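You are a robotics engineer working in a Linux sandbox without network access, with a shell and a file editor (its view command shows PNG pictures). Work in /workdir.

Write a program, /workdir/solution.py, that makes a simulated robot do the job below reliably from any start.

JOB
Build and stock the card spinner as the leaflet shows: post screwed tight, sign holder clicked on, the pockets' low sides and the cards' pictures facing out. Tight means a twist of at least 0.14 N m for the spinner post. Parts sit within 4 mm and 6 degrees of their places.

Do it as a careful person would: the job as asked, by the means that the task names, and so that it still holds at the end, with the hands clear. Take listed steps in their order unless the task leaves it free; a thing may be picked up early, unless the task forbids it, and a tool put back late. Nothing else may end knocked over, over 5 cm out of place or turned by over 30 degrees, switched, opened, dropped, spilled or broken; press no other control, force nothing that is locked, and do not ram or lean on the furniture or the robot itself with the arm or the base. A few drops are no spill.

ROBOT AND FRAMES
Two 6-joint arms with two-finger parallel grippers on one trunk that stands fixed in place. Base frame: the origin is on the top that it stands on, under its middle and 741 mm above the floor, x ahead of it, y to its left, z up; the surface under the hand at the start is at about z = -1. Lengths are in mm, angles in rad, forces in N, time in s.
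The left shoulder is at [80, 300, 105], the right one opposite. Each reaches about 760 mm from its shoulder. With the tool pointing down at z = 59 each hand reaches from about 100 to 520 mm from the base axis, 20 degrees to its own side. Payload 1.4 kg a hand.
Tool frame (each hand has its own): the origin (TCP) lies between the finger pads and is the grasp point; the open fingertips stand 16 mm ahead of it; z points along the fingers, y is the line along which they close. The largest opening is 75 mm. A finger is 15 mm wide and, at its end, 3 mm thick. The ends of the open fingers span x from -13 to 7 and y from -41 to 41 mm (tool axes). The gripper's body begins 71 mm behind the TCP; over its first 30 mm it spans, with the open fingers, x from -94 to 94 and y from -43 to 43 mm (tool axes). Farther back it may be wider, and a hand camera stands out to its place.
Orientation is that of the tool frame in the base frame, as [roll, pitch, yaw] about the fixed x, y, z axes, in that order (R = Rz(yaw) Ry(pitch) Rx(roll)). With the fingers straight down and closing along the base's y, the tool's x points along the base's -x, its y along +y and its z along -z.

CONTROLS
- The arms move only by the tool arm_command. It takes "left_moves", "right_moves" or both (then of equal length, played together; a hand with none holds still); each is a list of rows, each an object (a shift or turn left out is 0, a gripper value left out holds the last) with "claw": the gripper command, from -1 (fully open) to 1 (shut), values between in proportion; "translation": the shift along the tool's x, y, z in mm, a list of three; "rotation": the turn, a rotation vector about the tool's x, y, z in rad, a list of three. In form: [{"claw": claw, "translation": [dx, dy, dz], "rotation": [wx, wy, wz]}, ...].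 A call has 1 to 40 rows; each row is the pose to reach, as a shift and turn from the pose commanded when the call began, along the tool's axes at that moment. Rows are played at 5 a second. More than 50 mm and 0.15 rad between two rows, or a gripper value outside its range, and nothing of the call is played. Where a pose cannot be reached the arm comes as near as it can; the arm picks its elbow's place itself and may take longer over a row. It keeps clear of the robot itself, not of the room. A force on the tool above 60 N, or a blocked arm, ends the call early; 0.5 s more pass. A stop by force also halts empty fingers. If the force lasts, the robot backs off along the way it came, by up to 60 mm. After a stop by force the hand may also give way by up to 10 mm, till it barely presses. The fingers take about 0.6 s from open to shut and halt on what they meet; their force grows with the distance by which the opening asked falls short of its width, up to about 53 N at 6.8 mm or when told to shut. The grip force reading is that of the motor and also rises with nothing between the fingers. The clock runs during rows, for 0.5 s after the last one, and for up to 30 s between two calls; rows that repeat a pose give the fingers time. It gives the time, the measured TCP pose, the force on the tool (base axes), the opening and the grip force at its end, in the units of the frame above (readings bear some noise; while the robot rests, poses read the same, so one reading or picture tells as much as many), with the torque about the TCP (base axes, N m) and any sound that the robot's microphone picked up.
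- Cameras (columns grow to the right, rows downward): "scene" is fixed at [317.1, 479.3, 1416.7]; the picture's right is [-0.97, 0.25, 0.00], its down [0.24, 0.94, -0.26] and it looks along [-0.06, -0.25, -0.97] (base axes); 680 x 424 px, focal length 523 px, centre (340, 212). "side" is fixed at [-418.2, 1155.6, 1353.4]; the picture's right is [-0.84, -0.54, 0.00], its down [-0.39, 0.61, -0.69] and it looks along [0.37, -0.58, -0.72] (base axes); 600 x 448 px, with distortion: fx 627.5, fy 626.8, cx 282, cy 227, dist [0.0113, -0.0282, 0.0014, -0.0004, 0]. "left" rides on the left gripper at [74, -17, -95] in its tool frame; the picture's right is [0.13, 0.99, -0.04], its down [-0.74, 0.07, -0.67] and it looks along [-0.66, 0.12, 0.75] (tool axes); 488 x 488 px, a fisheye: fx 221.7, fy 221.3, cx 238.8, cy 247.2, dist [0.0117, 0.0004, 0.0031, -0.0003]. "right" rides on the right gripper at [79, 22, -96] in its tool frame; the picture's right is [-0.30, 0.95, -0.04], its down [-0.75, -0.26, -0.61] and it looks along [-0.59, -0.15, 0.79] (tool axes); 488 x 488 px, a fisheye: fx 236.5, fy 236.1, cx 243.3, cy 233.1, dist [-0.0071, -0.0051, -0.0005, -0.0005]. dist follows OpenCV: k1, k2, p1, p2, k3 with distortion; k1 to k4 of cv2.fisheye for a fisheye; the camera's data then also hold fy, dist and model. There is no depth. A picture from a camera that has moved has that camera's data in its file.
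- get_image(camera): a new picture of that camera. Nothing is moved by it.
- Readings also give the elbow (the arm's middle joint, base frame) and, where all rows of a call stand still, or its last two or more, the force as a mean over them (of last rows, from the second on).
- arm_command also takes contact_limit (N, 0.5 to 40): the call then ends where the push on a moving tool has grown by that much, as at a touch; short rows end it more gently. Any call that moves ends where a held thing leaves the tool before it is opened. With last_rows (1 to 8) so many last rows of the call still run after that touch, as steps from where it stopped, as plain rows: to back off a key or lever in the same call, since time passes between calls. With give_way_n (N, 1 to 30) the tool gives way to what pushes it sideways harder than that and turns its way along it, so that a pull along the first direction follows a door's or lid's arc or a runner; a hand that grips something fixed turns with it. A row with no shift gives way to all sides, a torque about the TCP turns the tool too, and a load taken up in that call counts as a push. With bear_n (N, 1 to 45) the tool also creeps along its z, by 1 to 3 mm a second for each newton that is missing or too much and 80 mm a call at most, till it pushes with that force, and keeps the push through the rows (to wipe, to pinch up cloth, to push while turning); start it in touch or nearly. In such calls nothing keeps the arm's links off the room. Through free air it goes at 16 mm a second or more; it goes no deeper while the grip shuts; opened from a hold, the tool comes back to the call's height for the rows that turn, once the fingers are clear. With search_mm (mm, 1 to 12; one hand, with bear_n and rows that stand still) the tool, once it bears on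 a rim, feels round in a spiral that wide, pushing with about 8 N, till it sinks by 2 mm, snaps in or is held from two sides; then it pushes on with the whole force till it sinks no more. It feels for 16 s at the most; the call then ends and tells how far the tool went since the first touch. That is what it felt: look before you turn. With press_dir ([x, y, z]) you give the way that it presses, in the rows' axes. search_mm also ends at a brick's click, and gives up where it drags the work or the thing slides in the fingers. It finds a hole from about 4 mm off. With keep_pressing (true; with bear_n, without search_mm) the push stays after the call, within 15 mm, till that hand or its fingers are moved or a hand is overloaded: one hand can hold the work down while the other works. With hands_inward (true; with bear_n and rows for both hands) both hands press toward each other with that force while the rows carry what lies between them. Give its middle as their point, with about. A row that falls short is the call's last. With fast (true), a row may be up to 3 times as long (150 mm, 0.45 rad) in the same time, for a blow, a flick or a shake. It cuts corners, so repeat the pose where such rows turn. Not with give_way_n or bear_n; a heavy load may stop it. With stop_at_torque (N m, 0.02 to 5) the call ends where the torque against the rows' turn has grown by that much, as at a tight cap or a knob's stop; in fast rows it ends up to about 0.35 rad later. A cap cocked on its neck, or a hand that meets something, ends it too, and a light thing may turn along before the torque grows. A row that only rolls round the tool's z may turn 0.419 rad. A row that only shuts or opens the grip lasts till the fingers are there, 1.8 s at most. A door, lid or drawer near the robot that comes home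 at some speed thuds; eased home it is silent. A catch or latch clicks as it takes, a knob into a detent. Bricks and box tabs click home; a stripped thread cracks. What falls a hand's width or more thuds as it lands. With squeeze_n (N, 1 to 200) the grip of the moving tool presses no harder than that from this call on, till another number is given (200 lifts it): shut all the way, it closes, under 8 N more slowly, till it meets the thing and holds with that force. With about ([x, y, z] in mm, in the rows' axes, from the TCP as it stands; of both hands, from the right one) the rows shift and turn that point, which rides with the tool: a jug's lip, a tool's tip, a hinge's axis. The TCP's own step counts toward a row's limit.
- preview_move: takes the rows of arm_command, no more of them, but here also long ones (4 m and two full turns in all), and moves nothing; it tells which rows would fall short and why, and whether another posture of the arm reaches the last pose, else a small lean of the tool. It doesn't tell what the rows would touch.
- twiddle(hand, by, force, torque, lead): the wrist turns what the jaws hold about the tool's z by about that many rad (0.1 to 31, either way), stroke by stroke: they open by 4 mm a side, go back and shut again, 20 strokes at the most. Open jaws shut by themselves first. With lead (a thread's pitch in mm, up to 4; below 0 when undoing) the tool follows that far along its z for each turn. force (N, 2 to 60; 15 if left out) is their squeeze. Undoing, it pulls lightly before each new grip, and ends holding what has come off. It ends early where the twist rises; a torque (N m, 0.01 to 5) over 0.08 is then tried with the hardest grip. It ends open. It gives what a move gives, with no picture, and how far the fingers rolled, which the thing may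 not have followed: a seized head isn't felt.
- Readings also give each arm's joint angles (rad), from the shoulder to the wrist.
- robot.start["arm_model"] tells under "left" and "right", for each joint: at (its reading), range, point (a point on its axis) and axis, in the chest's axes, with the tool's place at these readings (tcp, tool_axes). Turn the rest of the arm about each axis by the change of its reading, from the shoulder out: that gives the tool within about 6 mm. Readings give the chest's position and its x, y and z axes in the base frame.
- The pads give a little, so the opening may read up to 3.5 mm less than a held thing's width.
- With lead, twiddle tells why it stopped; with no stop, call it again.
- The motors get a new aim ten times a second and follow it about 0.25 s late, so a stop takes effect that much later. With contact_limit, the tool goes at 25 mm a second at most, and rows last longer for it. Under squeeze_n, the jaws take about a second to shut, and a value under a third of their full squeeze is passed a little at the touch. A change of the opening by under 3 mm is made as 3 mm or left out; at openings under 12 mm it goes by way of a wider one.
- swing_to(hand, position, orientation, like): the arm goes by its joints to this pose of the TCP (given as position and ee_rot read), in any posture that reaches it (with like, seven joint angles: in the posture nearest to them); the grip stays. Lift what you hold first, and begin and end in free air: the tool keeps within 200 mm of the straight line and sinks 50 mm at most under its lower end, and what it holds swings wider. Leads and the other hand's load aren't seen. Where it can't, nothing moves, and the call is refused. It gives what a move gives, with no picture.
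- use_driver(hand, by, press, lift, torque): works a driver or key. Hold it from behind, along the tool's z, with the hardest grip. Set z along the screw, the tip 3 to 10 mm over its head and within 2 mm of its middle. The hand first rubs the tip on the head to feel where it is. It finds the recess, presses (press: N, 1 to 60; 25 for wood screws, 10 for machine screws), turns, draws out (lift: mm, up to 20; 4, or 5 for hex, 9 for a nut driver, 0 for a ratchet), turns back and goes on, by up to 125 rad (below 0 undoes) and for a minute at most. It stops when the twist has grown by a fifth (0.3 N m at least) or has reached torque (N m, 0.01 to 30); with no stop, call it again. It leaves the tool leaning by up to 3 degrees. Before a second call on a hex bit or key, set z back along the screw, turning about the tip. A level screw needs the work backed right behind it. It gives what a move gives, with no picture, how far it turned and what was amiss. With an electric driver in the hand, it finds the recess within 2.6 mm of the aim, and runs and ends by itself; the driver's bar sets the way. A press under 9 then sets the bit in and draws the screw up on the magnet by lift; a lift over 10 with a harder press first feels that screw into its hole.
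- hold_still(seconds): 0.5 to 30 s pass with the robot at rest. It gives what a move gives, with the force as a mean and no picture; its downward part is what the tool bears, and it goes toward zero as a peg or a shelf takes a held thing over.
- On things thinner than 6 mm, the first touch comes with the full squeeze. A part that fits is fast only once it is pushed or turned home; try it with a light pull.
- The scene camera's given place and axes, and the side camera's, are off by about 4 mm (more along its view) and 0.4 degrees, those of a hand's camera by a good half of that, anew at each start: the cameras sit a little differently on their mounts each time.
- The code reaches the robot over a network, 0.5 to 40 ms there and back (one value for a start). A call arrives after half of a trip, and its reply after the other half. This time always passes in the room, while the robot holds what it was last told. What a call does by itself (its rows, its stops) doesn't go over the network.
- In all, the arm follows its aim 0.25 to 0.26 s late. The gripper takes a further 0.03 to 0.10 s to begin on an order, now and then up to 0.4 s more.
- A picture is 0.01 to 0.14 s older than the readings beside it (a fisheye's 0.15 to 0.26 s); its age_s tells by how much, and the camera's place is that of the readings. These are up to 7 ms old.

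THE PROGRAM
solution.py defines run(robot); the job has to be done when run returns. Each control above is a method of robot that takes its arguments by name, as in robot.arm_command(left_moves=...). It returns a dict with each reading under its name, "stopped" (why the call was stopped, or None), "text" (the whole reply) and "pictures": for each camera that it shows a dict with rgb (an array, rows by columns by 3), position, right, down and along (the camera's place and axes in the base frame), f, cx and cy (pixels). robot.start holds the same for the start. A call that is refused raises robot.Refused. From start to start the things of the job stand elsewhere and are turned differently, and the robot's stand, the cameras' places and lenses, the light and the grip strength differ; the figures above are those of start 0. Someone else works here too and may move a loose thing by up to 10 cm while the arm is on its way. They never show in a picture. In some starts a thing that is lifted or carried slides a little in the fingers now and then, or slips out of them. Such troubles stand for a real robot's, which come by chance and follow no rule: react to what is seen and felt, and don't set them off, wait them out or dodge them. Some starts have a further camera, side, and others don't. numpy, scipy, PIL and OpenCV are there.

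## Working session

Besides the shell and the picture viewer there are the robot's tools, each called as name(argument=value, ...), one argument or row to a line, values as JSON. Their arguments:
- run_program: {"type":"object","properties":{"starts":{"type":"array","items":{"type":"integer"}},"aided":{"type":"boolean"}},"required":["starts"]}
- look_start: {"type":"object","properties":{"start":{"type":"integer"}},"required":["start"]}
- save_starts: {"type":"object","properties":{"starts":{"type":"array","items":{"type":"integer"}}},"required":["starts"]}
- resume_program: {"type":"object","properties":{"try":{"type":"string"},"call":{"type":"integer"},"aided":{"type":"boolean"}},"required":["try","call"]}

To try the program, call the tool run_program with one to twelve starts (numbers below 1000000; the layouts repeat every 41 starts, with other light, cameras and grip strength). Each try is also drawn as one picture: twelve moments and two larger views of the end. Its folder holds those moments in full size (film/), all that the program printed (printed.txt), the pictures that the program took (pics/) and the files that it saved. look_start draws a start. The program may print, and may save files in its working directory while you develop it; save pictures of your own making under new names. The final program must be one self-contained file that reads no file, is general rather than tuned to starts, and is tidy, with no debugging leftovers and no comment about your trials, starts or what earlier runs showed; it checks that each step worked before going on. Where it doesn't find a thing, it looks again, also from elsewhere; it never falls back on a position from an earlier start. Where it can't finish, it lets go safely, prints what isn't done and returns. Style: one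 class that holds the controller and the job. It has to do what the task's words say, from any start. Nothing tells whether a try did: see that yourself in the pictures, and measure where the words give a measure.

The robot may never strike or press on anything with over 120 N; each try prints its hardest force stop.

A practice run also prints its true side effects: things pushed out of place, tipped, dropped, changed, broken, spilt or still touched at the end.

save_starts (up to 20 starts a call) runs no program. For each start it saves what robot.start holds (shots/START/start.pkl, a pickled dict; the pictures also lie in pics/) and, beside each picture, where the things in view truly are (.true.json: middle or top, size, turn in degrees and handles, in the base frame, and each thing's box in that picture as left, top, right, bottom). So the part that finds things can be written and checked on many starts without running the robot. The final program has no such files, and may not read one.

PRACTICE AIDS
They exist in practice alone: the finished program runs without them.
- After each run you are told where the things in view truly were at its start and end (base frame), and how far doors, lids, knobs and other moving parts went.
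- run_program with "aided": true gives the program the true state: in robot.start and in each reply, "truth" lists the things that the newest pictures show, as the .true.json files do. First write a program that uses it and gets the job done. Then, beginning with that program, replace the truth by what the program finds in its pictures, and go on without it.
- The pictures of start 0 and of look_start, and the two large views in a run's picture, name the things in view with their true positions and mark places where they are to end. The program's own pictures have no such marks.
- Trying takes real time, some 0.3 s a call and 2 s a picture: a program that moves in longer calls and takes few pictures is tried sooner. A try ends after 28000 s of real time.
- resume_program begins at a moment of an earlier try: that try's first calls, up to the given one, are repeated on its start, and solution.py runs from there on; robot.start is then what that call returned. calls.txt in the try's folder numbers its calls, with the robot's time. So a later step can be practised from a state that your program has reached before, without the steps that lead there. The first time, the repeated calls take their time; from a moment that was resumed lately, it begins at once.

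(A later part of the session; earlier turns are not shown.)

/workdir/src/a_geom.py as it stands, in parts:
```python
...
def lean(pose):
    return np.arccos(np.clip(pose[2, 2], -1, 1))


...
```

```bash
cd /workdir; cat dev/t100.py; wc -l /tmp/a0 /tmp/a1; cat /tmp/a0 /tmp/a1 | head -80
```

```text
from lib import *
import lib,re
lib.plog=lambda *a:0
for f in sorted(glob.glob('/workdir/runs/05[39]*/log.pkl')+glob.glob('/workdir/runs/06[124]*/log.pkl'))[int(sys.argv[1])::2]:
    run=f.split('/')[-2];X=pickle.load(open(f,'rb'))['extra'];fits=[]
    for l in open(f.replace('log.pkl','trace.txt')):
        if l.startswith('HOME'): fits=[]
        if l.startswith('fit'): fits.append(int(l.split()[1]))
        if not l.startswith('DONE card'): continue
        x=X[fits[0]]
        d=loadrun(run,calls=(min(x['calls']),max(x['calls'])));job=d['job'];job.size=x['size'];job.kinds=kit(job.size)
        for n,p in x['others']: job.add(n,p)
        by={t.kind.name:t for t in job.things};job.foot=by['foot'];job.turntable=by['turntable'];job.turntable.on=job.foot
        for t in job.things:
            if t is not job.foot and t is not job.turntable and norm((t.pose-job.foot.pose)[:2,3])<100: t.on=job.turntable
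        host=min([t for t in job.things if t.kind.name=='pocket'],key=lambda t:norm((t.pose-x['start'])[:3,3]))
        if not host.on: continue
        S=seat_on(host,shift(z=job.size*POCKET_FLOOR),job.kinds['card'].depth);th=job.add('card',host.pose@S.pose,host)
        V=sorted(d['views'],key=lambda v:v.call);job.anchor(S,V)
        T=[t for v in V for t in v.truth];n=lambda name:min([t for t in T if t['name']==name],key=lambda t:norm((t['centre']-th.pose[:3,3])[:2]))
        c,p=n('sleeved greeting'),n('card pocket');off=np.subtract(c['centre'],p['centre'])@th.pose[:3,0]
        F=[job.measure(th,V,[1.5,1.5,2,.02,.02,.02,0],[th.pose@turn(1,a*DEG)]) for a in (-6,-3,0,3,6,9)]
        print(run,V[0].call,c['tilt']*(1 if off>0 else -1),p['tilt'],*['%.1f %.3f %d'%(to_vector(inverse(th.pose)@e.pose)[4]/DEG,e.share,e.count) for e in F],flush=True)
  111 /tmp/a0
  109 /tmp/a1
  220 total
053_start332 808 0 0 -3.1 0.547 180 -0.5 0.655 173 0.1 0.657 172 1.8 0.633 165 2.3 0.619 174 5.1 0.470 173
053_start332 886 -5 5 -5.6 0.562 152 -5.1 0.548 149 -0.8 0.338 159 0.6 0.365 158 3.4 0.346 169 6.1 0.307 198
053_start332 960 1 0 -6.4 0.379 144 0.3 0.442 144 0.9 0.606 144 1.2 0.554 168 7.5 0.427 174 9.5 0.400 175
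053_start332 1000 -1 0 -3.6 0.546 151 -1.0 0.667 146 -0.8 0.674 145 -0.5 0.650 144 3.3 0.397 164 7.1 0.322 149
053_start332 1084 0 0 -2.3 0.515 134 -1.0 0.613 132 -0.6 0.624 131 0.8 0.469 115 3.0 0.393 130 9.2 0.287 167
053_start339 718 -2 0 -1.9 0.660 200 -1.6 0.654 201 -1.4 0.640 201 -0.0 0.505 175 7.7 0.355 181 8.9 0.364 183
053_start339 767 -1 0 -3.2 0.450 171 -0.7 0.507 156 -0.8 0.584 159 2.9 0.473 128 4.6 0.399 158 6.5 0.414 164
053_start339 846 -5 5 -5.7 0.658 159 -5.4 0.651 160 -2.5 0.339 178 1.1 0.356 181 7.8 0.292 208 9.5 0.316 207
053_start339 916 -1 0 -3.4 0.505 180 -0.9 0.528 180 -0.8 0.677 197 0.3 0.555 191 3.4 0.475 185 9.1 0.309 182
053_start339 991 0 0 -2.6 0.454 204 -0.1 0.657 196 -0.1 0.661 193 1.5 0.462 200 3.2 0.410 179 9.4 0.193 188
053_start360 733 -2 0 -1.9 0.571 183 -1.6 0.579 181 0.1 0.455 165 -0.1 0.435 186 2.9 0.365 152 6.5 0.257 186
053_start360 784 0 0 -3.1 0.447 179 -0.5 0.591 194 -0.2 0.594 192 1.6 0.504 185 3.4 0.492 184 6.5 0.349 201
053_start360 843 -2 0 -2.0 0.556 159 -1.8 0.566 158 -1.5 0.558 158 1.3 0.416 138 2.5 0.346 138 8.3 0.170 163
053_start360 902 0 0 -3.1 0.418 159 -0.6 0.449 145 -0.4 0.601 152 1.4 0.453 188 3.6 0.363 165 7.5 0.247 186
053_start360 962 -1 0 -3.7 0.441 180 -1.3 0.619 179 -1.0 0.624 178 2.5 0.400 184 3.0 0.394 184 8.6 0.302 205
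053_start362 773 -1 0 -3.7 0.381 160 -1.6 0.573 144 -1.3 0.568 144 0.1 0.508 141 4.9 0.307 148 6.1 0.311 176
053_start362 823 0 0 -5.9 0.342 104 -0.5 0.552 167 -0.0 0.547 165 0.3 0.503 165 4.1 0.270 146 6.5 0.228 125
053_start362 874 -1 0 -5.8 0.402 127 -1.3 0.658 152 -0.9 0.663 150 1.7 0.529 155 4.7 0.514 169 7.5 0.433 175
053_start362 936 -5 5 -5.5 0.836 169 -5.2 0.827 168 0.2 0.606 142 0.8 0.525 125 5.4 0.377 153 8.8 0.323 166
053_start362 1019 -1 0 -1.7 0.636 125 -1.3 0.649 120 -0.5 0.570 167 0.2 0.624 137 2.4 0.465 137 6.9 0.345 160
053_start365 719 -1 0 -6.4 0.308 128 -0.5 0.622 173 -0.2 0.636 173 0.4 0.621 167 3.5 0.471 167 9.3 0.226 134
053_start365 765 0 0 -3.0 0.517 158 -0.7 0.582 154 -0.2 0.582 153 0.2 0.558 177 3.8 0.475 178 7.8 0.387 202
053_start365 821 0 0 -7.1 0.379 99 -0.5 0.582 178 -0.2 0.593 178 0.3 0.584 173 3.5 0.359 150 7.8 0.150 139
053_start365 883 0 0 -6.8 0.416 79 -1.0 0.609 139 -0.6 0.598 138 1.0 0.568 127 8.5 0.278 127 9.8 0.265 127
053_start365 948 0 0 -3.3 0.514 139 -0.8 0.719 144 0.1 0.648 136 0.8 0.635 138 2.8 0.523 138 8.0 0.245 128
059_start411 822 0 0 -0.8 0.569 140 -0.5 0.604 134 -0.3 0.598 132 1.9 0.479 153 5.2 0.322 171 6.1 0.314 174
059_start411 866 0 0 -6.4 0.253 169 -0.6 0.514 175 -0.4 0.505 174 1.7 0.435 166 5.1 0.388 162 8.4 0.340 165
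059_start411 930 -4 4 -4.6 0.711 184 -4.3 0.714 181 -3.5 0.657 193 1.7 0.461 164 3.6 0.432 174 8.0 0.381 186
059_start411 999 0 0 -6.1 0.435 116 -0.6 0.654 119 -0.3 0.653 118 0.5 0.616 130 5.5 0.302 172 7.1 0.300 173
059_start411 1076 -1 0 -3.0 0.540 158 -1.0 0.780 174 -0.9 0.783 173 -0.7 0.770 172 4.8 0.342 159 6.7 0.329 166
059_start415 781 -1 0 -7.2 0.395 130 -1.2 0.531 171 -1.0 0.503 147 -0.6 0.473 142 5.7 0.223 135 8.6 0.217 134
059_start415 828 -1 0 -1.6 0.571 133 -1.2 0.589 133 0.3 0.494 143 0.6 0.489 143 2.7 0.425 150 5.9 0.272 176
059_start415 889 0 0 -6.9 0.680 78 -2.1 0.453 126 0.1 0.657 124 0.4 0.665 124 7.3 0.340 110 8.3 0.365 111
059_start415 963 -1 0 -6.5 0.424 76 -1.3 0.517 150 -0.9 0.513 146 1.3 0.452 153 5.5 0.381 149 8.8 0.282 121
059_start415 1029 -2 0 -6.5 0.443 64 -1.6 0.572 139 -1.2 0.580 134 -0.7 0.558 133 6.2 0.325 135 9.1 0.243 116
059_start430 827 0 0 -3.7 0.438 147 -0.1 0.714 166 0.1 0.712 166 0.2 0.706 166 2.8 0.475 152 6.5 0.295 166
059_start430 878 -1 0 -5.8 0.377 185 -1.4 0.503 190 -1.0 0.505 190 1.2 0.373 154 4.0 0.390 177 9.1 0.279 163
059_start430 933 -2 0 -1.6 0.755 182 -1.4 0.764 181 -1.1 0.757 180 -0.9 0.745 180 3.3 0.470 144 6.6 0.305 131
059_start430 994 -1 0 -3.7 0.577 140 -1.4 0.798 133 -1.2 0.791 133 -0.9 0.774 133 3.3 0.387 132 6.1 0.295 124
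059_start430 1051 -5 6 -5.8 0.736 79 -5.1 0.719 76 -0.6 0.213 64 4.0 0.223 104 5.4 0.257 88 10.2 0.176 96
059_start438 832 0 0 -6.2 0.411 127 -0.0 0.622 159 0.2 0.636 159 0.5 0.624 160 6.1 0.315 130 10.0 0.301 125
059_start438 882 -1 0 -6.2 0.496 72 -1.4 0.659 147 -1.1 0.649 146 1.1 0.533 171 7.9 0.358 161 10.5 0.352 158
059_start438 947 0 0 -6.5 0.443 88 -3.4 0.347 111 0.3 0.666 156 0.5 0.649 157 7.2 0.386 142 10.4 0.336 122
059_start438 1024 -2 0 -6.5 0.309 118 -1.8 0.657 140 -1.5 0.657 140 -0.4 0.591 139 4.4 0.365 148 9.1 0.280 125
059_start438 1082 -1 0 -6.0 0.478 88 -1.0 0.644 141 -0.7 0.652 141 -0.4 0.622 136 6.2 0.308 108 9.1 0.330 102
059_start446 788 0 0 -4.3 0.460 186 0.0 0.764 156 0.3 0.780 155 0.5 0.771 154 3.8 0.512 141 7.0 0.391 150
059_start446 846 -2 0 -4.0 0.468 204 -1.5 0.604 202 -1.3 0.609 202 1.5 0.446 192 5.3 0.381 159 6.3 0.363 168
059_start446 924 -2 0 -4.3 0.373 184 -1.8 0.606 185 -1.6 0.597 185 2.9 0.366 180 4.7 0.384 154 5.4 0.415 120
059_start446 995 0 0 -3.7 0.421 161 -0.8 0.642 202 -0.5 0.641 202 2.3 0.475 177 3.4 0.476 183 5.2 0.444 168
059_start446 1054 -1 0 -3.6 0.462 160 -1.0 0.632 158 -0.7 0.625 158 -0.3 0.601 158 4.2 0.337 176 7.8 0.311 180
061_start451 849 -1 0 -1.9 0.523 187 -1.7 0.541 187 -1.4 0.547 187 -1.2 0.535 187 5.1 0.197 190 6.7 0.205 173
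061_start451 899 0 0 -5.0 0.282 183 -0.1 0.638 186 0.0 0.635 186 4.6 0.487 167 4.8 0.487 167 6.7 0.397 135
061_start451 965 -2 0 -1.9 0.589 162 -1.8 0.588 162 -1.6 0.584 162 -1.4 0.575 162 4.3 0.234 149 7.4 0.231 148
061_start451 1036 -2 0 -2.0 0.739 187 -1.8 0.747 187 -1.7 0.750 187 -0.4 0.450 185 5.0 0.333 166 6.5 0.296 166
061_start451 1085 -1 0 -4.0 0.481 158 -1.8 0.584 165 -1.1 0.579 147 -0.7 0.565 147 4.0 0.302 145 7.6 0.244 144
061_start458 803 -1 0 -2.0 0.540 160 -1.7 0.551 160 -1.4 0.539 160 1.2 0.363 181 2.6 0.379 174 7.6 0.282 181
061_start458 865 -1 0 -4.2 0.423 185 -1.4 0.564 182 -1.0 0.473 179 -0.1 0.436 190 3.4 0.373 133 8.0 0.328 167
061_start458 926 0 0 -3.4 0.435 162 -0.9 0.631 183 -0.6 0.633 181 2.3 0.504 161 3.4 0.422 187 9.5 0.387 165
061_start458 1009 -2 0 -3.7 0.475 176 -1.7 0.633 175 -1.4 0.627 173 2.3 0.464 184 4.9 0.409 204 5.9 0.428 200
061_start458 1076 0 0 -2.9 0.445 151 -0.8 0.621 146 -0.5 0.630 145 0.1 0.600 144 2.9 0.327 158 9.0 0.286 172
061_start466 972 -2 0 -2.0 0.602 148 -1.6 0.617 144 -1.1 0.612 143 0.1 0.579 141 7.0 0.313 176 9.2 0.324 172
061_start466 1018 -1 0 -7.1 0.378 144 -1.5 0.646 155 -1.0 0.643 153 -0.4 0.582 130 7.0 0.258 147 8.8 0.273 146
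061_start466 1087 -2 0 -6.7 0.336 138 -1.7 0.737 172 -1.4 0.740 169 1.5 0.535 166 6.4 0.279 150 8.3 0.265 142
061_start466 1153 -2 0 -6.5 0.395 136 -1.7 0.737 163 -1.3 0.727 161 -0.3 0.683 159 6.4 0.274 158 8.1 0.269 154
061_start466 1216 -2 0 -7.4 0.338 93 -1.8 0.717 116 -1.5 0.708 114 0.3 0.602 110 2.6 0.453 116 10.2 0.234 164
061_start474 802 -1 0 -2.6 0.531 151 -1.5 0.723 122 -1.5 0.571 146 -0.7 0.633 149 4.7 0.410 155 7.4 0.255 161
061_start474 851 -1 0 -3.9 0.492 170 -1.5 0.643 169 -1.1 0.658 132 1.2 0.535 147 7.2 0.364 167 8.7 0.428 187
061_start474 912 -6 6 -6.4 0.674 139 -6.0 0.661 135 -2.2 0.422 131 1.7 0.396 103 2.2 0.348 129 10.7 0.227 175
061_start474 978 -3 3 -3.5 0.708 170 -3.3 0.706 168 -0.1 0.588 169 0.4 0.585 129 3.3 0.477 157 5.9 0.437 171
061_start474 1043 -5 5 -5.9 0.696 118 -5.6 0.680 118 -2.5 0.388 101 1.5 0.324 112 3.3 0.325 113 8.9 0.307 173
061_start488 721 0 0 -6.5 0.421 101 -0.0 0.742 159 0.3 0.760 159 0.6 0.752 159 0.9 0.735 158 7.6 0.349 129
061_start488 777 -1 0 -6.8 0.325 107 -1.6 0.607 167 -1.1 0.607 163 0.6 0.474 161 2.3 0.372 165 6.8 0.164 144
061_start488 833 0 0 -6.9 0.544 90 -0.2 0.766 133 0.1 0.789 132 0.5 0.789 131 3.2 0.479 129 8.1 0.423 141
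061_start488 900 -2 0 -6.6 0.580 83 -1.7 0.774 151 -1.4 0.756 150 -1.0 0.709 147 6.1 0.374 123 7.1 0.361 120
061_start488 964 0 0 -6.6 0.486 83 -0.3 0.695 156 0.1 0.698 155 0.3 0.698 155 2.3 0.592 154 8.9 0.289 122
062_start498 882 -2 0 -2.7 0.421 201 -1.9 0.620 185 -1.6 0.610 185 2.4 0.463 139 3.6 0.472 136 5.9 0.369 151
062_start498 930 0 0 -3.4 0.449 186 -1.0 0.606 185 -0.7 0.592 184 2.5 0.506 175 3.3 0.406 155 5.9 0.301 143
062_start498 1002 0 0 -3.3 0.472 184 -0.5 0.623 149 0.0 0.615 146 2.4 0.510 133 5.6 0.413 157 7.8 0.394 167
062_start498 1077 -1 0 -1.7 0.665 183 -1.4 0.681 182 -1.2 0.679 181 2.0 0.532 164 3.8 0.516 146 7.2 0.360 156
062_start498 1148 -2 0 -3.9 0.475 186 -1.6 0.669 185 -1.3 0.655 185 1.5 0.532 178 3.7 0.452 163 7.1 0.291 154
```

```bash
cd /workdir; kill -- -$(cat /tmp/bash_jobs.1000/ed038a9808d6/pid); cat /tmp/a0 /tmp/a1 > /tmp/lean.txt; python3 - <<'E'
import numpy as np
R=[]
for l in open('/tmp/lean.txt'):
    w=l.split()
    if len(w)!=22: continue
    F=np.array(w[4:],float).reshape(6,3)
    b=F[np.argmax(F[:,1]*F[:,2]**0.3)]
    b2=F[np.argmax(F[:,1]*F[:,2]**0.6)]
    R.append((float(w[2]),float(w[3]),b[0],b2[0]))
    if abs(b[0]-float(w[2]))>1.1 or abs(b2[0]-float(w[2]))>1.1 or float(w[3])>0 or float(w[2])>1: print(w[:4],b,b2)
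R=np.array(R);print(len(R),np.unique(R[:,0],return_counts=True))
E
grep -n "def measure" -A22 src/o_plan.py; sed -n 1,60p src/n_ctrl.py
```

```text
['053_start332', '886', '-5', '5'] [ -5.6     0.562 152.   ] [ -5.6     0.562 152.   ]
['053_start339', '846', '-5', '5'] [ -5.7     0.658 159.   ] [ -5.7     0.658 159.   ]
['053_start362', '936', '-5', '5'] [ -5.5     0.836 169.   ] [ -5.5     0.836 169.   ]
['053_start362', '1019', '-1', '0'] [  0.2     0.624 137.   ] [ -0.5    0.57 167.  ]
['059_start411', '930', '-4', '4'] [ -4.6     0.711 184.   ] [ -4.6     0.711 184.   ]
['059_start430', '1051', '-5', '6'] [-5.8    0.736 79.   ] [-5.8    0.736 79.   ]
['061_start474', '912', '-6', '6'] [ -6.4     0.674 139.   ] [ -6.4     0.674 139.   ]
['061_start474', '978', '-3', '3'] [ -3.5     0.708 170.   ] [ -3.5     0.708 170.   ]
['061_start474', '1043', '-5', '5'] [ -5.9     0.696 118.   ] [ -5.9     0.696 118.   ]
['062_start505', '1003', '1', '1'] [ 1.1    0.742 38.   ] [ 1.1    0.742 38.   ]
['062_start509', '978', '-2', '0'] [ -0.8     0.646 133.   ] [ -1.4     0.641 135.   ]
['062_start509', '1037', '2', '0'] [  2.4     0.585 147.   ] [  2.4     0.585 147.   ]
['064_start496', '1024', '-6', '5'] [ -6.      0.738 144.   ] [ -6.      0.738 144.   ]
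['064_start496', '1136', '-4', '4'] [ -4.7     0.673 163.   ] [ -4.7     0.673 163.   ]
['064_start503', '737', '1', '0'] [ -1.3     0.664 157.   ] [ -1.3     0.664 157.   ]
['064_start503', '854', '-6', '5'] [ -6.5     0.621 184.   ] [ -6.5     0.621 184.   ]
['064_start503', '915', '-6', '5'] [ -6.9     0.584 147.   ] [ -6.9     0.584 147.   ]
['064_start517', '1022', '1', '0'] [ -0.8     0.764 127.   ] [ -0.8     0.764 127.   ]
['064_start521', '867', '-5', '5'] [ -4.7     0.722 166.   ] [ -4.7     0.722 166.   ]
['064_start524', '786', '1', '0'] [ -0.9     0.668 171.   ] [ -0.9     0.668 171.   ]
['064_start524', '907', '2', '0'] [ -1.5     0.591 151.   ] [ -1.5     0.591 151.   ]
['053_start361', '1002', '-5', '5'] [ -5.4     0.686 141.   ] [ -5.4     0.686 141.   ]
['059_start412', '842', '-5', '5'] [ -5.3     0.629 142.   ] [ -5.3     0.629 142.   ]
['059_start412', '1061', '-4', '4'] [ -5.1     0.745 161.   ] [ -5.1     0.745 161.   ]
['059_start437', '787', '-5', '5'] [ -4.5    0.69 123.  ] [ -4.5    0.69 123.  ]
['059_start437', '987', '-5', '4'] [ -4.9     0.649 142.   ] [ -4.9     0.649 142.   ]
['059_start440', '1092', '0', '0'] [  1.9    0.57 150.  ] [  1.9    0.57 150.  ]
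['059_start450', '1056', '2', '0'] [  1.1     0.707 143.   ] [  1.1     0.707 143.   ]
['061_start472', '855', '1', '0'] [ -0.9     0.691 155.   ] [ -0.9     0.691 155.   ]
['061_start472', '921', '1', '0'] [ -1.      0.677 202.   ] [ -1.      0.677 202.   ]
['061_start485', '781', '-5', '6'] [ -5.7     0.611 133.   ] [ -5.7     0.611 133.   ]
['061_start485', '950', '1', '0'] [ -0.3    0.84 157.  ] [ -0.7     0.834 159.   ]
['062_start506', '933', '-4', '4'] [ -5.3     0.699 144.   ] [ -5.3     0.699 144.   ]
['062_start510', '859', '1', '0'] [ -1.      0.688 153.   ] [ -1.      0.688 153.   ]
['062_start516', '838', '1', '0'] [ -1.9     0.706 149.   ] [ -2.2     0.702 151.   ]
['064_start514', '1047', '0', '0'] [  1.3     0.716 128.   ] [  1.3     0.716 128.   ]
['064_start518', '928', '-3', '2'] [10.9    0.285 44.   ] [10.9    0.285 44.   ]
234 (array([-6., -5., -4., -3., -2., -1.,  0.,  1.,  2.]), array([ 4, 11,  4,  2, 26, 82, 82, 20,  3]))
198:    def measure(self, thing, views, spread, poses=None, pivot=None, merit=lambda found: found.share):
199-        """The best fit of a thing in the nearest views, starting from its pose or from several."""
200-        views = sorted(views, key=lambda view: norm(view.pose[:3, 3] - thing.pose[:3, 3]))[:14]
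201-        found = [fit(views, thing.kind.shape, pose, spread, self.bodies(thing), pivot)
202-                 for pose in poses or [thing.pose]]
203-        dev_fit(self, thing, views, spread, found, pivot)  #D
204-        return max(found, key=merit)
205-
206-    def ground(self, thing, views):
207-        """Measures a loose, upright thing afresh as standing on the top or the board, if it nearly does."""
208-        drops = thing.pose[2, 3] - np.array([self.floor, self.board.pose[2, 3]])
209-        poses = [shift(z=-drop) @ thing.pose for drop in drops if abs(drop) < 5]
210-        if poses and lean(thing.pose) < DEG:
211-            thing.pose = self.measure(thing, views, [1.5, 1.5, 0, 0, 0, 0, 0], poses).pose
212-        return thing
213-
214-    def mark_bounds(self, cloud):
215-        """Notes the clutter around the parts, and the zone that the arms keep to, clear of walls."""
216-        cloud = cloud[cloud[:, 2] > self.floor + 28]
217-        for shape, pose in self.bodies():
218-            cloud = cloud[distance_to(shape, apply(inverse(pose), cloud)) > 22]
219-        cloud = cloud[np.unique((cloud / 6).round(), axis=0, return_index=True)[1]]
220-        company = KDTree(cloud).query_ball_point(cloud, 70, return_length=True)


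# ---------------------------------------------------------------------------- the robot and its job

OPEN, HOVER = 75.0, 6.0
TOP_MIDDLE, TOP_EXTENT = (300, 0), (330, 820)    # the part of the top that the hands reach
# Rounds of places, off the middle of a seat, at which a part is tried.
SEARCH = 1.5 * np.array([[(0, 0), (0, 1), (0, -1)], [(0, 0), (1, 0), (-1, 0)], [(0, 0), (1, 1), (-1, -1)],
                         [(0, 0), (1, -1), (-1, 1)], [(0, 2), (0, -2), (2, 0)]])
# How a held thing may have slid, a little or far: down and aside (mm), and round the pads (degrees).
SLIDES = [(range(-10, 21, 5), [0], range(-16, 17, 8)), (range(-12, 49, 6), range(-12, 13, 6), range(-48, 49, 8))]
SWAYS = (0.0, 2.5, -2.5, 4.5, -4.5, 0.0)
TIGHT, TWIST_NOISE = 0.14, 0.033    # N m
MOST_GIVE = 0.4    # rad: how far a motor may lag behind its aim
CLICKS = {"snap", "click"}
MISHAPS = 4    # how many are put right in one step of the job before it is given up
REST = np.array([0.0, -0.35, 0.1, 1.3, 0.0, 0.0])
PARKED = np.array([0.0, -0.55, -0.05, 1.4, 0.0, 0.0])
FIRST = operator.itemgetter(0)
OTHER = {"left": "right", "right": "left"}
MIRROR = {"left": np.ones(6), "right": np.array([-1.0, 1, 1, 1, -1, -1])}
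# High postures of the left arm, between the arms' roots, from which it overlooks the top.
OVERLOOKS = np.array([(-0.6, -0.1, 0.2, 1.4, 0.6, 1.2), (-0.7, 0.1, -0.4, 1.3, -0.2, 1.5),
                      (-0.4, -0.3, 0.4, 0.8, -0.3, 0.6), (0.0, -0.4, 0.3, 1.4, -0.6, -0.6),
                      (0.0, -0.5, 0.2, 1.4, -0.5, -1.1), (-0.4, -0.2, 0.1, 1.3, -0.4, -1.1),
                      (-0.5, 0.2, -0.6, 1.4, -0.2, -1.1), (-0.3, -0.1, 0.1, 1.4, 0.8, -1.5),
                      (-0.4, -0.2, 0.2, 1.4, 0.7, -0.9), REST])


class SpinnerJob:
    """Drives the arms, keeps track of the parts, and builds the spinner."""

    def __init__(self, robot):
        self.robot = robot
        self.arms = {hand: SimpleNamespace(error=arm_error(hand, np.zeros(15)), swing=None, held=None,
                                           load=0.0, bias=np.zeros(3), space=[None])
                     for hand in HANDS}
        self.size, self.floor, self.things, self.twists, self.heard = 0.94, -5.0, [], [], set()
        self.kinds, self.rng = kit(self.size), np.random.default_rng(0)
        self.note(robot.start)
        for arm in self.arms.values():
            arm.aim, arm.sent, arm.press = arm.joints, arm.read, 0.0

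    # ------------------------------------------------------------------------ moving

    def note(self, reply):
        """Takes over a reply's readings."""
        self.reply = reply
        self.heard |= {sound for sound in CLICKS if sound in reply.get("text", "").partition("heard:")[2]}
        for hand, arm in self.arms.items():
            arm.read = shift(*reply[hand + "_position"])
            arm.read[:3, :3] = Rotation.from_euler("xyz", reply[hand + "_ee_rot"]).as_matrix()
            arm.joints, arm.gap = solve(hand, arm.read), reply[hand + "_finger_gap"]
            swing = arm.joints[0]
            arm.swing = np.clip(swing if arm.swing is None else arm.swing,
                                swing - FIRST_JOINT_PLAY, swing + FIRST_JOINT_PLAY)

    def sag(self, hand, joints):
        return sag(hand, joints, self.arms[hand].load)
bash: kill: (-7773) - No such process
```

```bash
cd /workdir; ps aux | grep t100 | head -3; python3 - <<'E'
import numpy as np
for sel in ([1,2,3],[0,1,2,3,4]):
  print(sel)
  for l in open('/tmp/lean.txt'):
    w=l.split()
    if len(w)!=22: continue
    F=np.array(w[4:],float).reshape(6,3)[sel]
    b=F[np.argmax(F[:,1])]
    if (b[0]<-3.2)!=(float(w[3])>=3) or b[1]<0.45 or b[0]>3: print(w[:4],b, F.tolist() if b[1]<0.45 else '')
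E
cat src/p_hand.py | sed -n 1,208p | grep -n "def " ; grep -n "def plan_regrip" -A22 src/p_hand.py; grep -n "def next_move" -A40 src/p_hand.py; grep -n "def plan_spin" -A32 src/p_hand.py; sed -n 60,150p src/n_ctrl.py
```

```text
agent     7900  0.0  0.0   4320  2620 ?        S    11:00   0:00 grep t100
[1, 2, 3]
['062_start505', '1003', '1', '1'] [-3.9   0.76  9.  ] 
['064_start503', '854', '-6', '5'] [  1.9     0.484 189.   ] 
['064_start503', '915', '-6', '5'] [  2.6     0.391 145.   ] [[-3.7, 0.341, 158.0], [0.4, 0.321, 138.0], [2.6, 0.391, 145.0]]
['059_start437', '894', '1', '0'] [  1.8     0.441 137.   ] [[-0.4, 0.397, 147.0], [1.4, 0.42, 166.0], [1.8, 0.441, 137.0]]
['064_start518', '928', '-3', '2'] [-3.4    0.267 32.   ] [[-3.4, 0.267, 32.0], [-0.4, 0.218, 37.0], [3.7, 0.152, 36.0]]
[0, 1, 2, 3, 4]
['059_start415', '889', '0', '0'] [-6.9   0.68 78.  ] 
['062_start505', '1003', '1', '1'] [-3.9   0.76  9.  ] 
['059_start437', '894', '1', '0'] [  1.8     0.441 137.   ] [[-5.9, 0.347, 121.0], [-0.4, 0.397, 147.0], [1.4, 0.42, 166.0], [1.8, 0.441, 137.0], [3.6, 0.34, 172.0]]
['064_start518', '928', '-3', '2'] [-3.4    0.267 32.   ] [[-6.4, 0.242, 29.0], [-3.4, 0.267, 32.0], [-0.4, 0.218, 37.0], [3.7, 0.152, 36.0], [6.4, 0.203, 38.0]]
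4:    def strain(self, hand, tool, gap, touching):
16:    def way_out(self, hand, kind, pose, grip, touching=()):
31:    def awkwardness(self, hand, kind, pose, grip, rise, touching):
40:    def stack(self, thing):
44:    def seats(self, kind):
51:    def headroom(self, seat):
55:    def is_shallow(self, kind, grip):
59:    def way_to_take(self, thing, hand, grip):
67:    def way_to_place(self, thing, hand, grip, seats):
75:    def spun_for(self, thing):
79:    def plan(self, things, seats, spins=(0.0,)):
104:    def resting_places(self, thing):
120:    def plan_relay(self, thing, seats, spins):
131:    def plan_room(self, thing):
146:    def plan_spin(self, spun, angle):
163:    def seats_for(self, thing):
169:    def plan_regrip(self, thing):
179:    def plan_held(self, hand, seats):
187:    def next_move(self, waiting):
169:    def plan_regrip(self, thing):
170-        """The way to take hold of a part in its seat again, by a grip as upright as may be if it is to be
171-        pushed; failing others, by the last one."""
172-        seat, ways = thing.move.seat, [(99.0, thing.move.hand, thing.move.grip)]
173-        for hand, grip in itertools.product(HANDS, thing.kind.grips):
174-            cost, angle = self.way_to_take(thing, hand, grip)
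175-            ways.append((cost + 6 * norm(grip[:2, 2]) * (thing is not self.post), hand, turn(2, angle) @ grip))
176-        cost, hand, grip = min(ways, key=FIRST)
177-        return SimpleNamespace(cost=cost, thing=thing, hand=hand, spin=0.0, seat=seat, grip=grip)
178-
179-    def plan_held(self, hand, seats):
180-        """The way for a thing that is already in a hand: to one of some seats, or else to a resting place."""
181-        thing, grip = self.arms[hand].held, inverse(self.arms[hand].in_hand)
182-        cost, seat = self.way_to_place(thing, hand, grip, seats)
183-        if cost == np.inf:
184-            cost, seat = self.way_to_place(thing, hand, grip, self.resting_places(thing))
185-        return SimpleNamespace(cost=cost, thing=thing, hand=hand, spin=0.0, seat=seat, grip=grip)
186-
187-    def next_move(self, waiting):
188-        """The plan for the next of some parts of one kind: to its seat, or to a better place."""
189-        kind, bare = waiting[0].kind, len(self.stack(self.turntable)) == 1
190-        seats, spins = self.seats_for(waiting[0]), [0.0]
191-        for hand, arm in self.arms.items():
187:    def next_move(self, waiting):
188-        """The plan for the next of some parts of one kind: to its seat, or to a better place."""
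189-        kind, bare = waiting[0].kind, len(self.stack(self.turntable)) == 1
190-        seats, spins = self.seats_for(waiting[0]), [0.0]
191-        for hand, arm in self.arms.items():
192-            if arm.held:
193-                return self.plan_held(hand, seats if arm.held.kind is kind else [])
194-        if self.root(waiting[0]) is self.foot:
195-            return self.plan_regrip(waiting[0])
196-        for thing in (self.holder, self.sign) if bare and kind.name == "pocket" else ():
197-            if (move := self.plan_room(thing)).cost < np.inf:
198-                return move
199-        waiting = [thing for thing in waiting if not thing.on] or waiting    # what is astray comes first
200-        if kind.name == "sign":
201-            spins += self.plan_spin(self.sign, 1.6)[3][3::2] + self.plan_spin(self.sign, -1.6)[3][3::2]
202-        elif waiting[0].on and not bare:
203-            spins = np.arange(-168, 181, 12) * DEG
204-        move = self.plan(waiting, seats, spins)
205-        if move.cost > (15 if kind.name == "sign" else 5):    # the sign barely stands by itself
206-            cost, relay = min((self.plan_relay(thing, self.seats(kind), spins) for thing in waiting), key=FIRST)
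207-            move = relay if cost + 1 < move.cost else move
208-        return move
146:    def plan_spin(self, spun, angle):
147-        """The hand, the part and the grip that turn a thing farthest toward an angle, and the steps of that turn."""
148-        unspun, steps = spun.pose, []
149-        options = [(0.0, hand, part, turn(2, alike) @ grip) for part in self.stack(spun) if len(self.stack(part)) == 1
150-                   for grip in part.kind.grips if abs(apply(grip, PAD * UP)[1]) < 1
151-                   for alike in part.kind.alike for hand in HANDS]
152-        for step in np.linspace(0, angle, int(abs(angle) / 0.11) + 2):
153-            self.relocate(spun, unspun @ turn(2, step))
154-            going = [(max(cost, self.awkwardness(hand, part.kind, part.pose, grip, 0, [part]) + 1 + grip[2, 2]),
155-                      hand, part, grip) for cost, hand, part, grip in options]
156-            going = [option for option in going if option[0] < (4.5 if spun is self.sign else 3)]
157-            if not going:
158-                break
159-            options, steps = going, steps + [step]
160-        self.relocate(spun, unspun)
161-        return *min(options, key=lambda option: option[0] + (option[2].kind.name != "pocket"))[1:], steps
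162-
163-    def seats_for(self, thing):
164-        """The free seats for a part; the sign may be turned in the fingers on the way."""
165-        seats = self.seats(thing.kind)
166-        return seats + [seat_on(seat.on, seat.pose, seat.depth, angle * DEG)
167-                        for seat in seats[::2] for angle in (-48, -32, -16, 16, 32, 48) if thing is self.sign]
168-
169-    def plan_regrip(self, thing):
170-        """The way to take hold of a part in its seat again, by a grip as upright as may be if it is to be
171-        pushed; failing others, by the last one."""
172-        seat, ways = thing.move.seat, [(99.0, thing.move.hand, thing.move.grip)]
173-        for hand, grip in itertools.product(HANDS, thing.kind.grips):
174-            cost, angle = self.way_to_take(thing, hand, grip)
175-            ways.append((cost + 6 * norm(grip[:2, 2]) * (thing is not self.post), hand, turn(2, angle) @ grip))
176-        cost, hand, grip = min(ways, key=FIRST)
177-        return SimpleNamespace(cost=cost, thing=thing, hand=hand, spin=0.0, seat=seat, grip=grip)
178-

    def bent(self, hand):
        """The joint angles with the play and sag that the motors do not see."""
        arm = self.arms[hand]
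        return np.r_[arm.swing, arm.joints[1:]] + self.sag(hand, arm.joints)

    def tool(self, hand):
        """Where the tool truly is."""
        return true_pose(hand, self.bent(hand), self.arms[hand].error)

    def motors(self, hand, tool):
        """The motor angles at which the tool truly has a pose."""
        error = self.arms[hand].error
        joints = solve(hand, inverse(error.root) @ tool)
        return joints - error.joints - self.sag(hand, joints)

    def play(self, hand, aims, gap=None, press=None, **options):
        """Commands a series of motor angles; tells whether the arm followed to the end.

        The soft joints are aimed so far beyond them that they bear what is held, or press down."""
        arm, steps = self.arms[hand], []
        press = -arm.load if press is None else press
        sent, force = arm.sent, arm.press
        for aim in aims + aims[-1:] * int(abs(press - force) / 3 + 1 - len(aims)):
            force += np.clip(press - force, -3, 3)
            beyond = np.clip(aim + force * give(hand, aim), JOINT_LOW, JOINT_HIGH)
            way = difference(forward(hand, beyond), sent)
            count = int(max(norm(way[:3]) / 49, norm(way[3:]) / 0.147)) + 1
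            for _ in range(count):
                sent = nudged(sent, way / count)
                steps.append((aim, sent, force))
        claw = {} if gap is None else {"claw": float(1 - 2 * gap / OPEN)}
        for first in range(0, len(steps), 40):
            vectors = [to_vector(inverse(arm.sent) @ step[1]).tolist() for step in steps[first:first + 40]]
            rows = [{"translation": vector[:3], "rotation": vector[3:], **claw} for vector in vectors]
            self.note(self.robot.arm_command(**{hand + "_moves": rows}, **options))
            arm.aim, arm.sent, arm.press = steps[first + len(rows) - 1]
            dev_call(self, hand, len(rows))  #D
            if self.reply["stopped"] or "out of reach" in self.reply["text"]:
                self.aim_afresh(hand)
                return False
        return True

    def aim_afresh(self, hand):
        """Makes the present pose the commanded one, from which later rows count."""
        arm = self.arms[hand]
        arm.aim = np.clip(arm.joints, JOINT_LOW, JOINT_HIGH)
        arm.sent, arm.press = forward(hand, arm.aim), 0.0
        angles = Rotation.from_matrix(arm.sent[:3, :3]).as_euler("xyz")
        self.note(self.robot.swing_to(hand=hand, position=arm.sent[:3, 3].tolist(),
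                                      orientation=angles.tolist()))
        dev_call(self, hand, 0)  #D

    def follow(self, hand, postures, pace=1.0, **options):
        """Moves by the joints through postures, easing in and out."""
        aims, start = [], self.arms[hand].aim
        for goal in postures:
            poses = [forward(hand, joints) for joints in np.linspace(start, goal, 9)]
            steps = np.array([difference(*pair) for pair in zip(poses, poses[1:])])
            rows = 8 * max(norm(steps[:, :3]).max() / 45, norm(steps[:, 3:]).max() / 0.135) / pace
            aims += [start + (goal - start) * part for part in eased(rows)]
            start = goal
        return self.play(hand, aims, **options)

    def glide(self, hand, tools, speed=50.0, **options):
        """Moves the tool along straight lines through poses."""
        arm, aims = self.arms[hand], []
        start = forward(hand, arm.aim)
        for tool in tools:
            joints = self.motors(hand, shift(*arm.bias) @ tool)
            if joint_room(joints) < -0.1:
                raise RuntimeError("a pose is out of reach")
            way = difference(forward(hand, joints), start)
            rows = max(5 * norm(way[:3]) / speed, norm(way[3:]) / 0.1)
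            aims += [solve(hand, nudged(start, way * part)) for part in eased(rows)]
            start = nudged(start, way)
        return self.play(hand, aims, **options)

    def settle(self, hand, tool, point, tolerance=0.5, stroke=4.0):
        """Brings a point of the tool's frame to its place. Each try comes from above, so that the
        joints' friction leaves the same miss, and the next one allows for it."""
        arm = self.arms[hand]
        for attempt in range(7):
            miss = apply(tool, point) - apply(self.tool(hand), point)
            if attempt: DEV.miss.append(miss.round(1))  #D
            if attempt:
                if norm(miss * [1, 1, 0.4]) < tolerance:
                    break
                arm.bias = np.clip(arm.bias + miss * (1.0 if attempt == 1 else 0.7), -8, 8)
            self.glide(hand, [shift(z=stroke) @ tool, tool], 30)
        plog('   settle', *DEV.miss, 'bias', self.arms[hand].bias.round(1)); DEV.miss = []  #D
```

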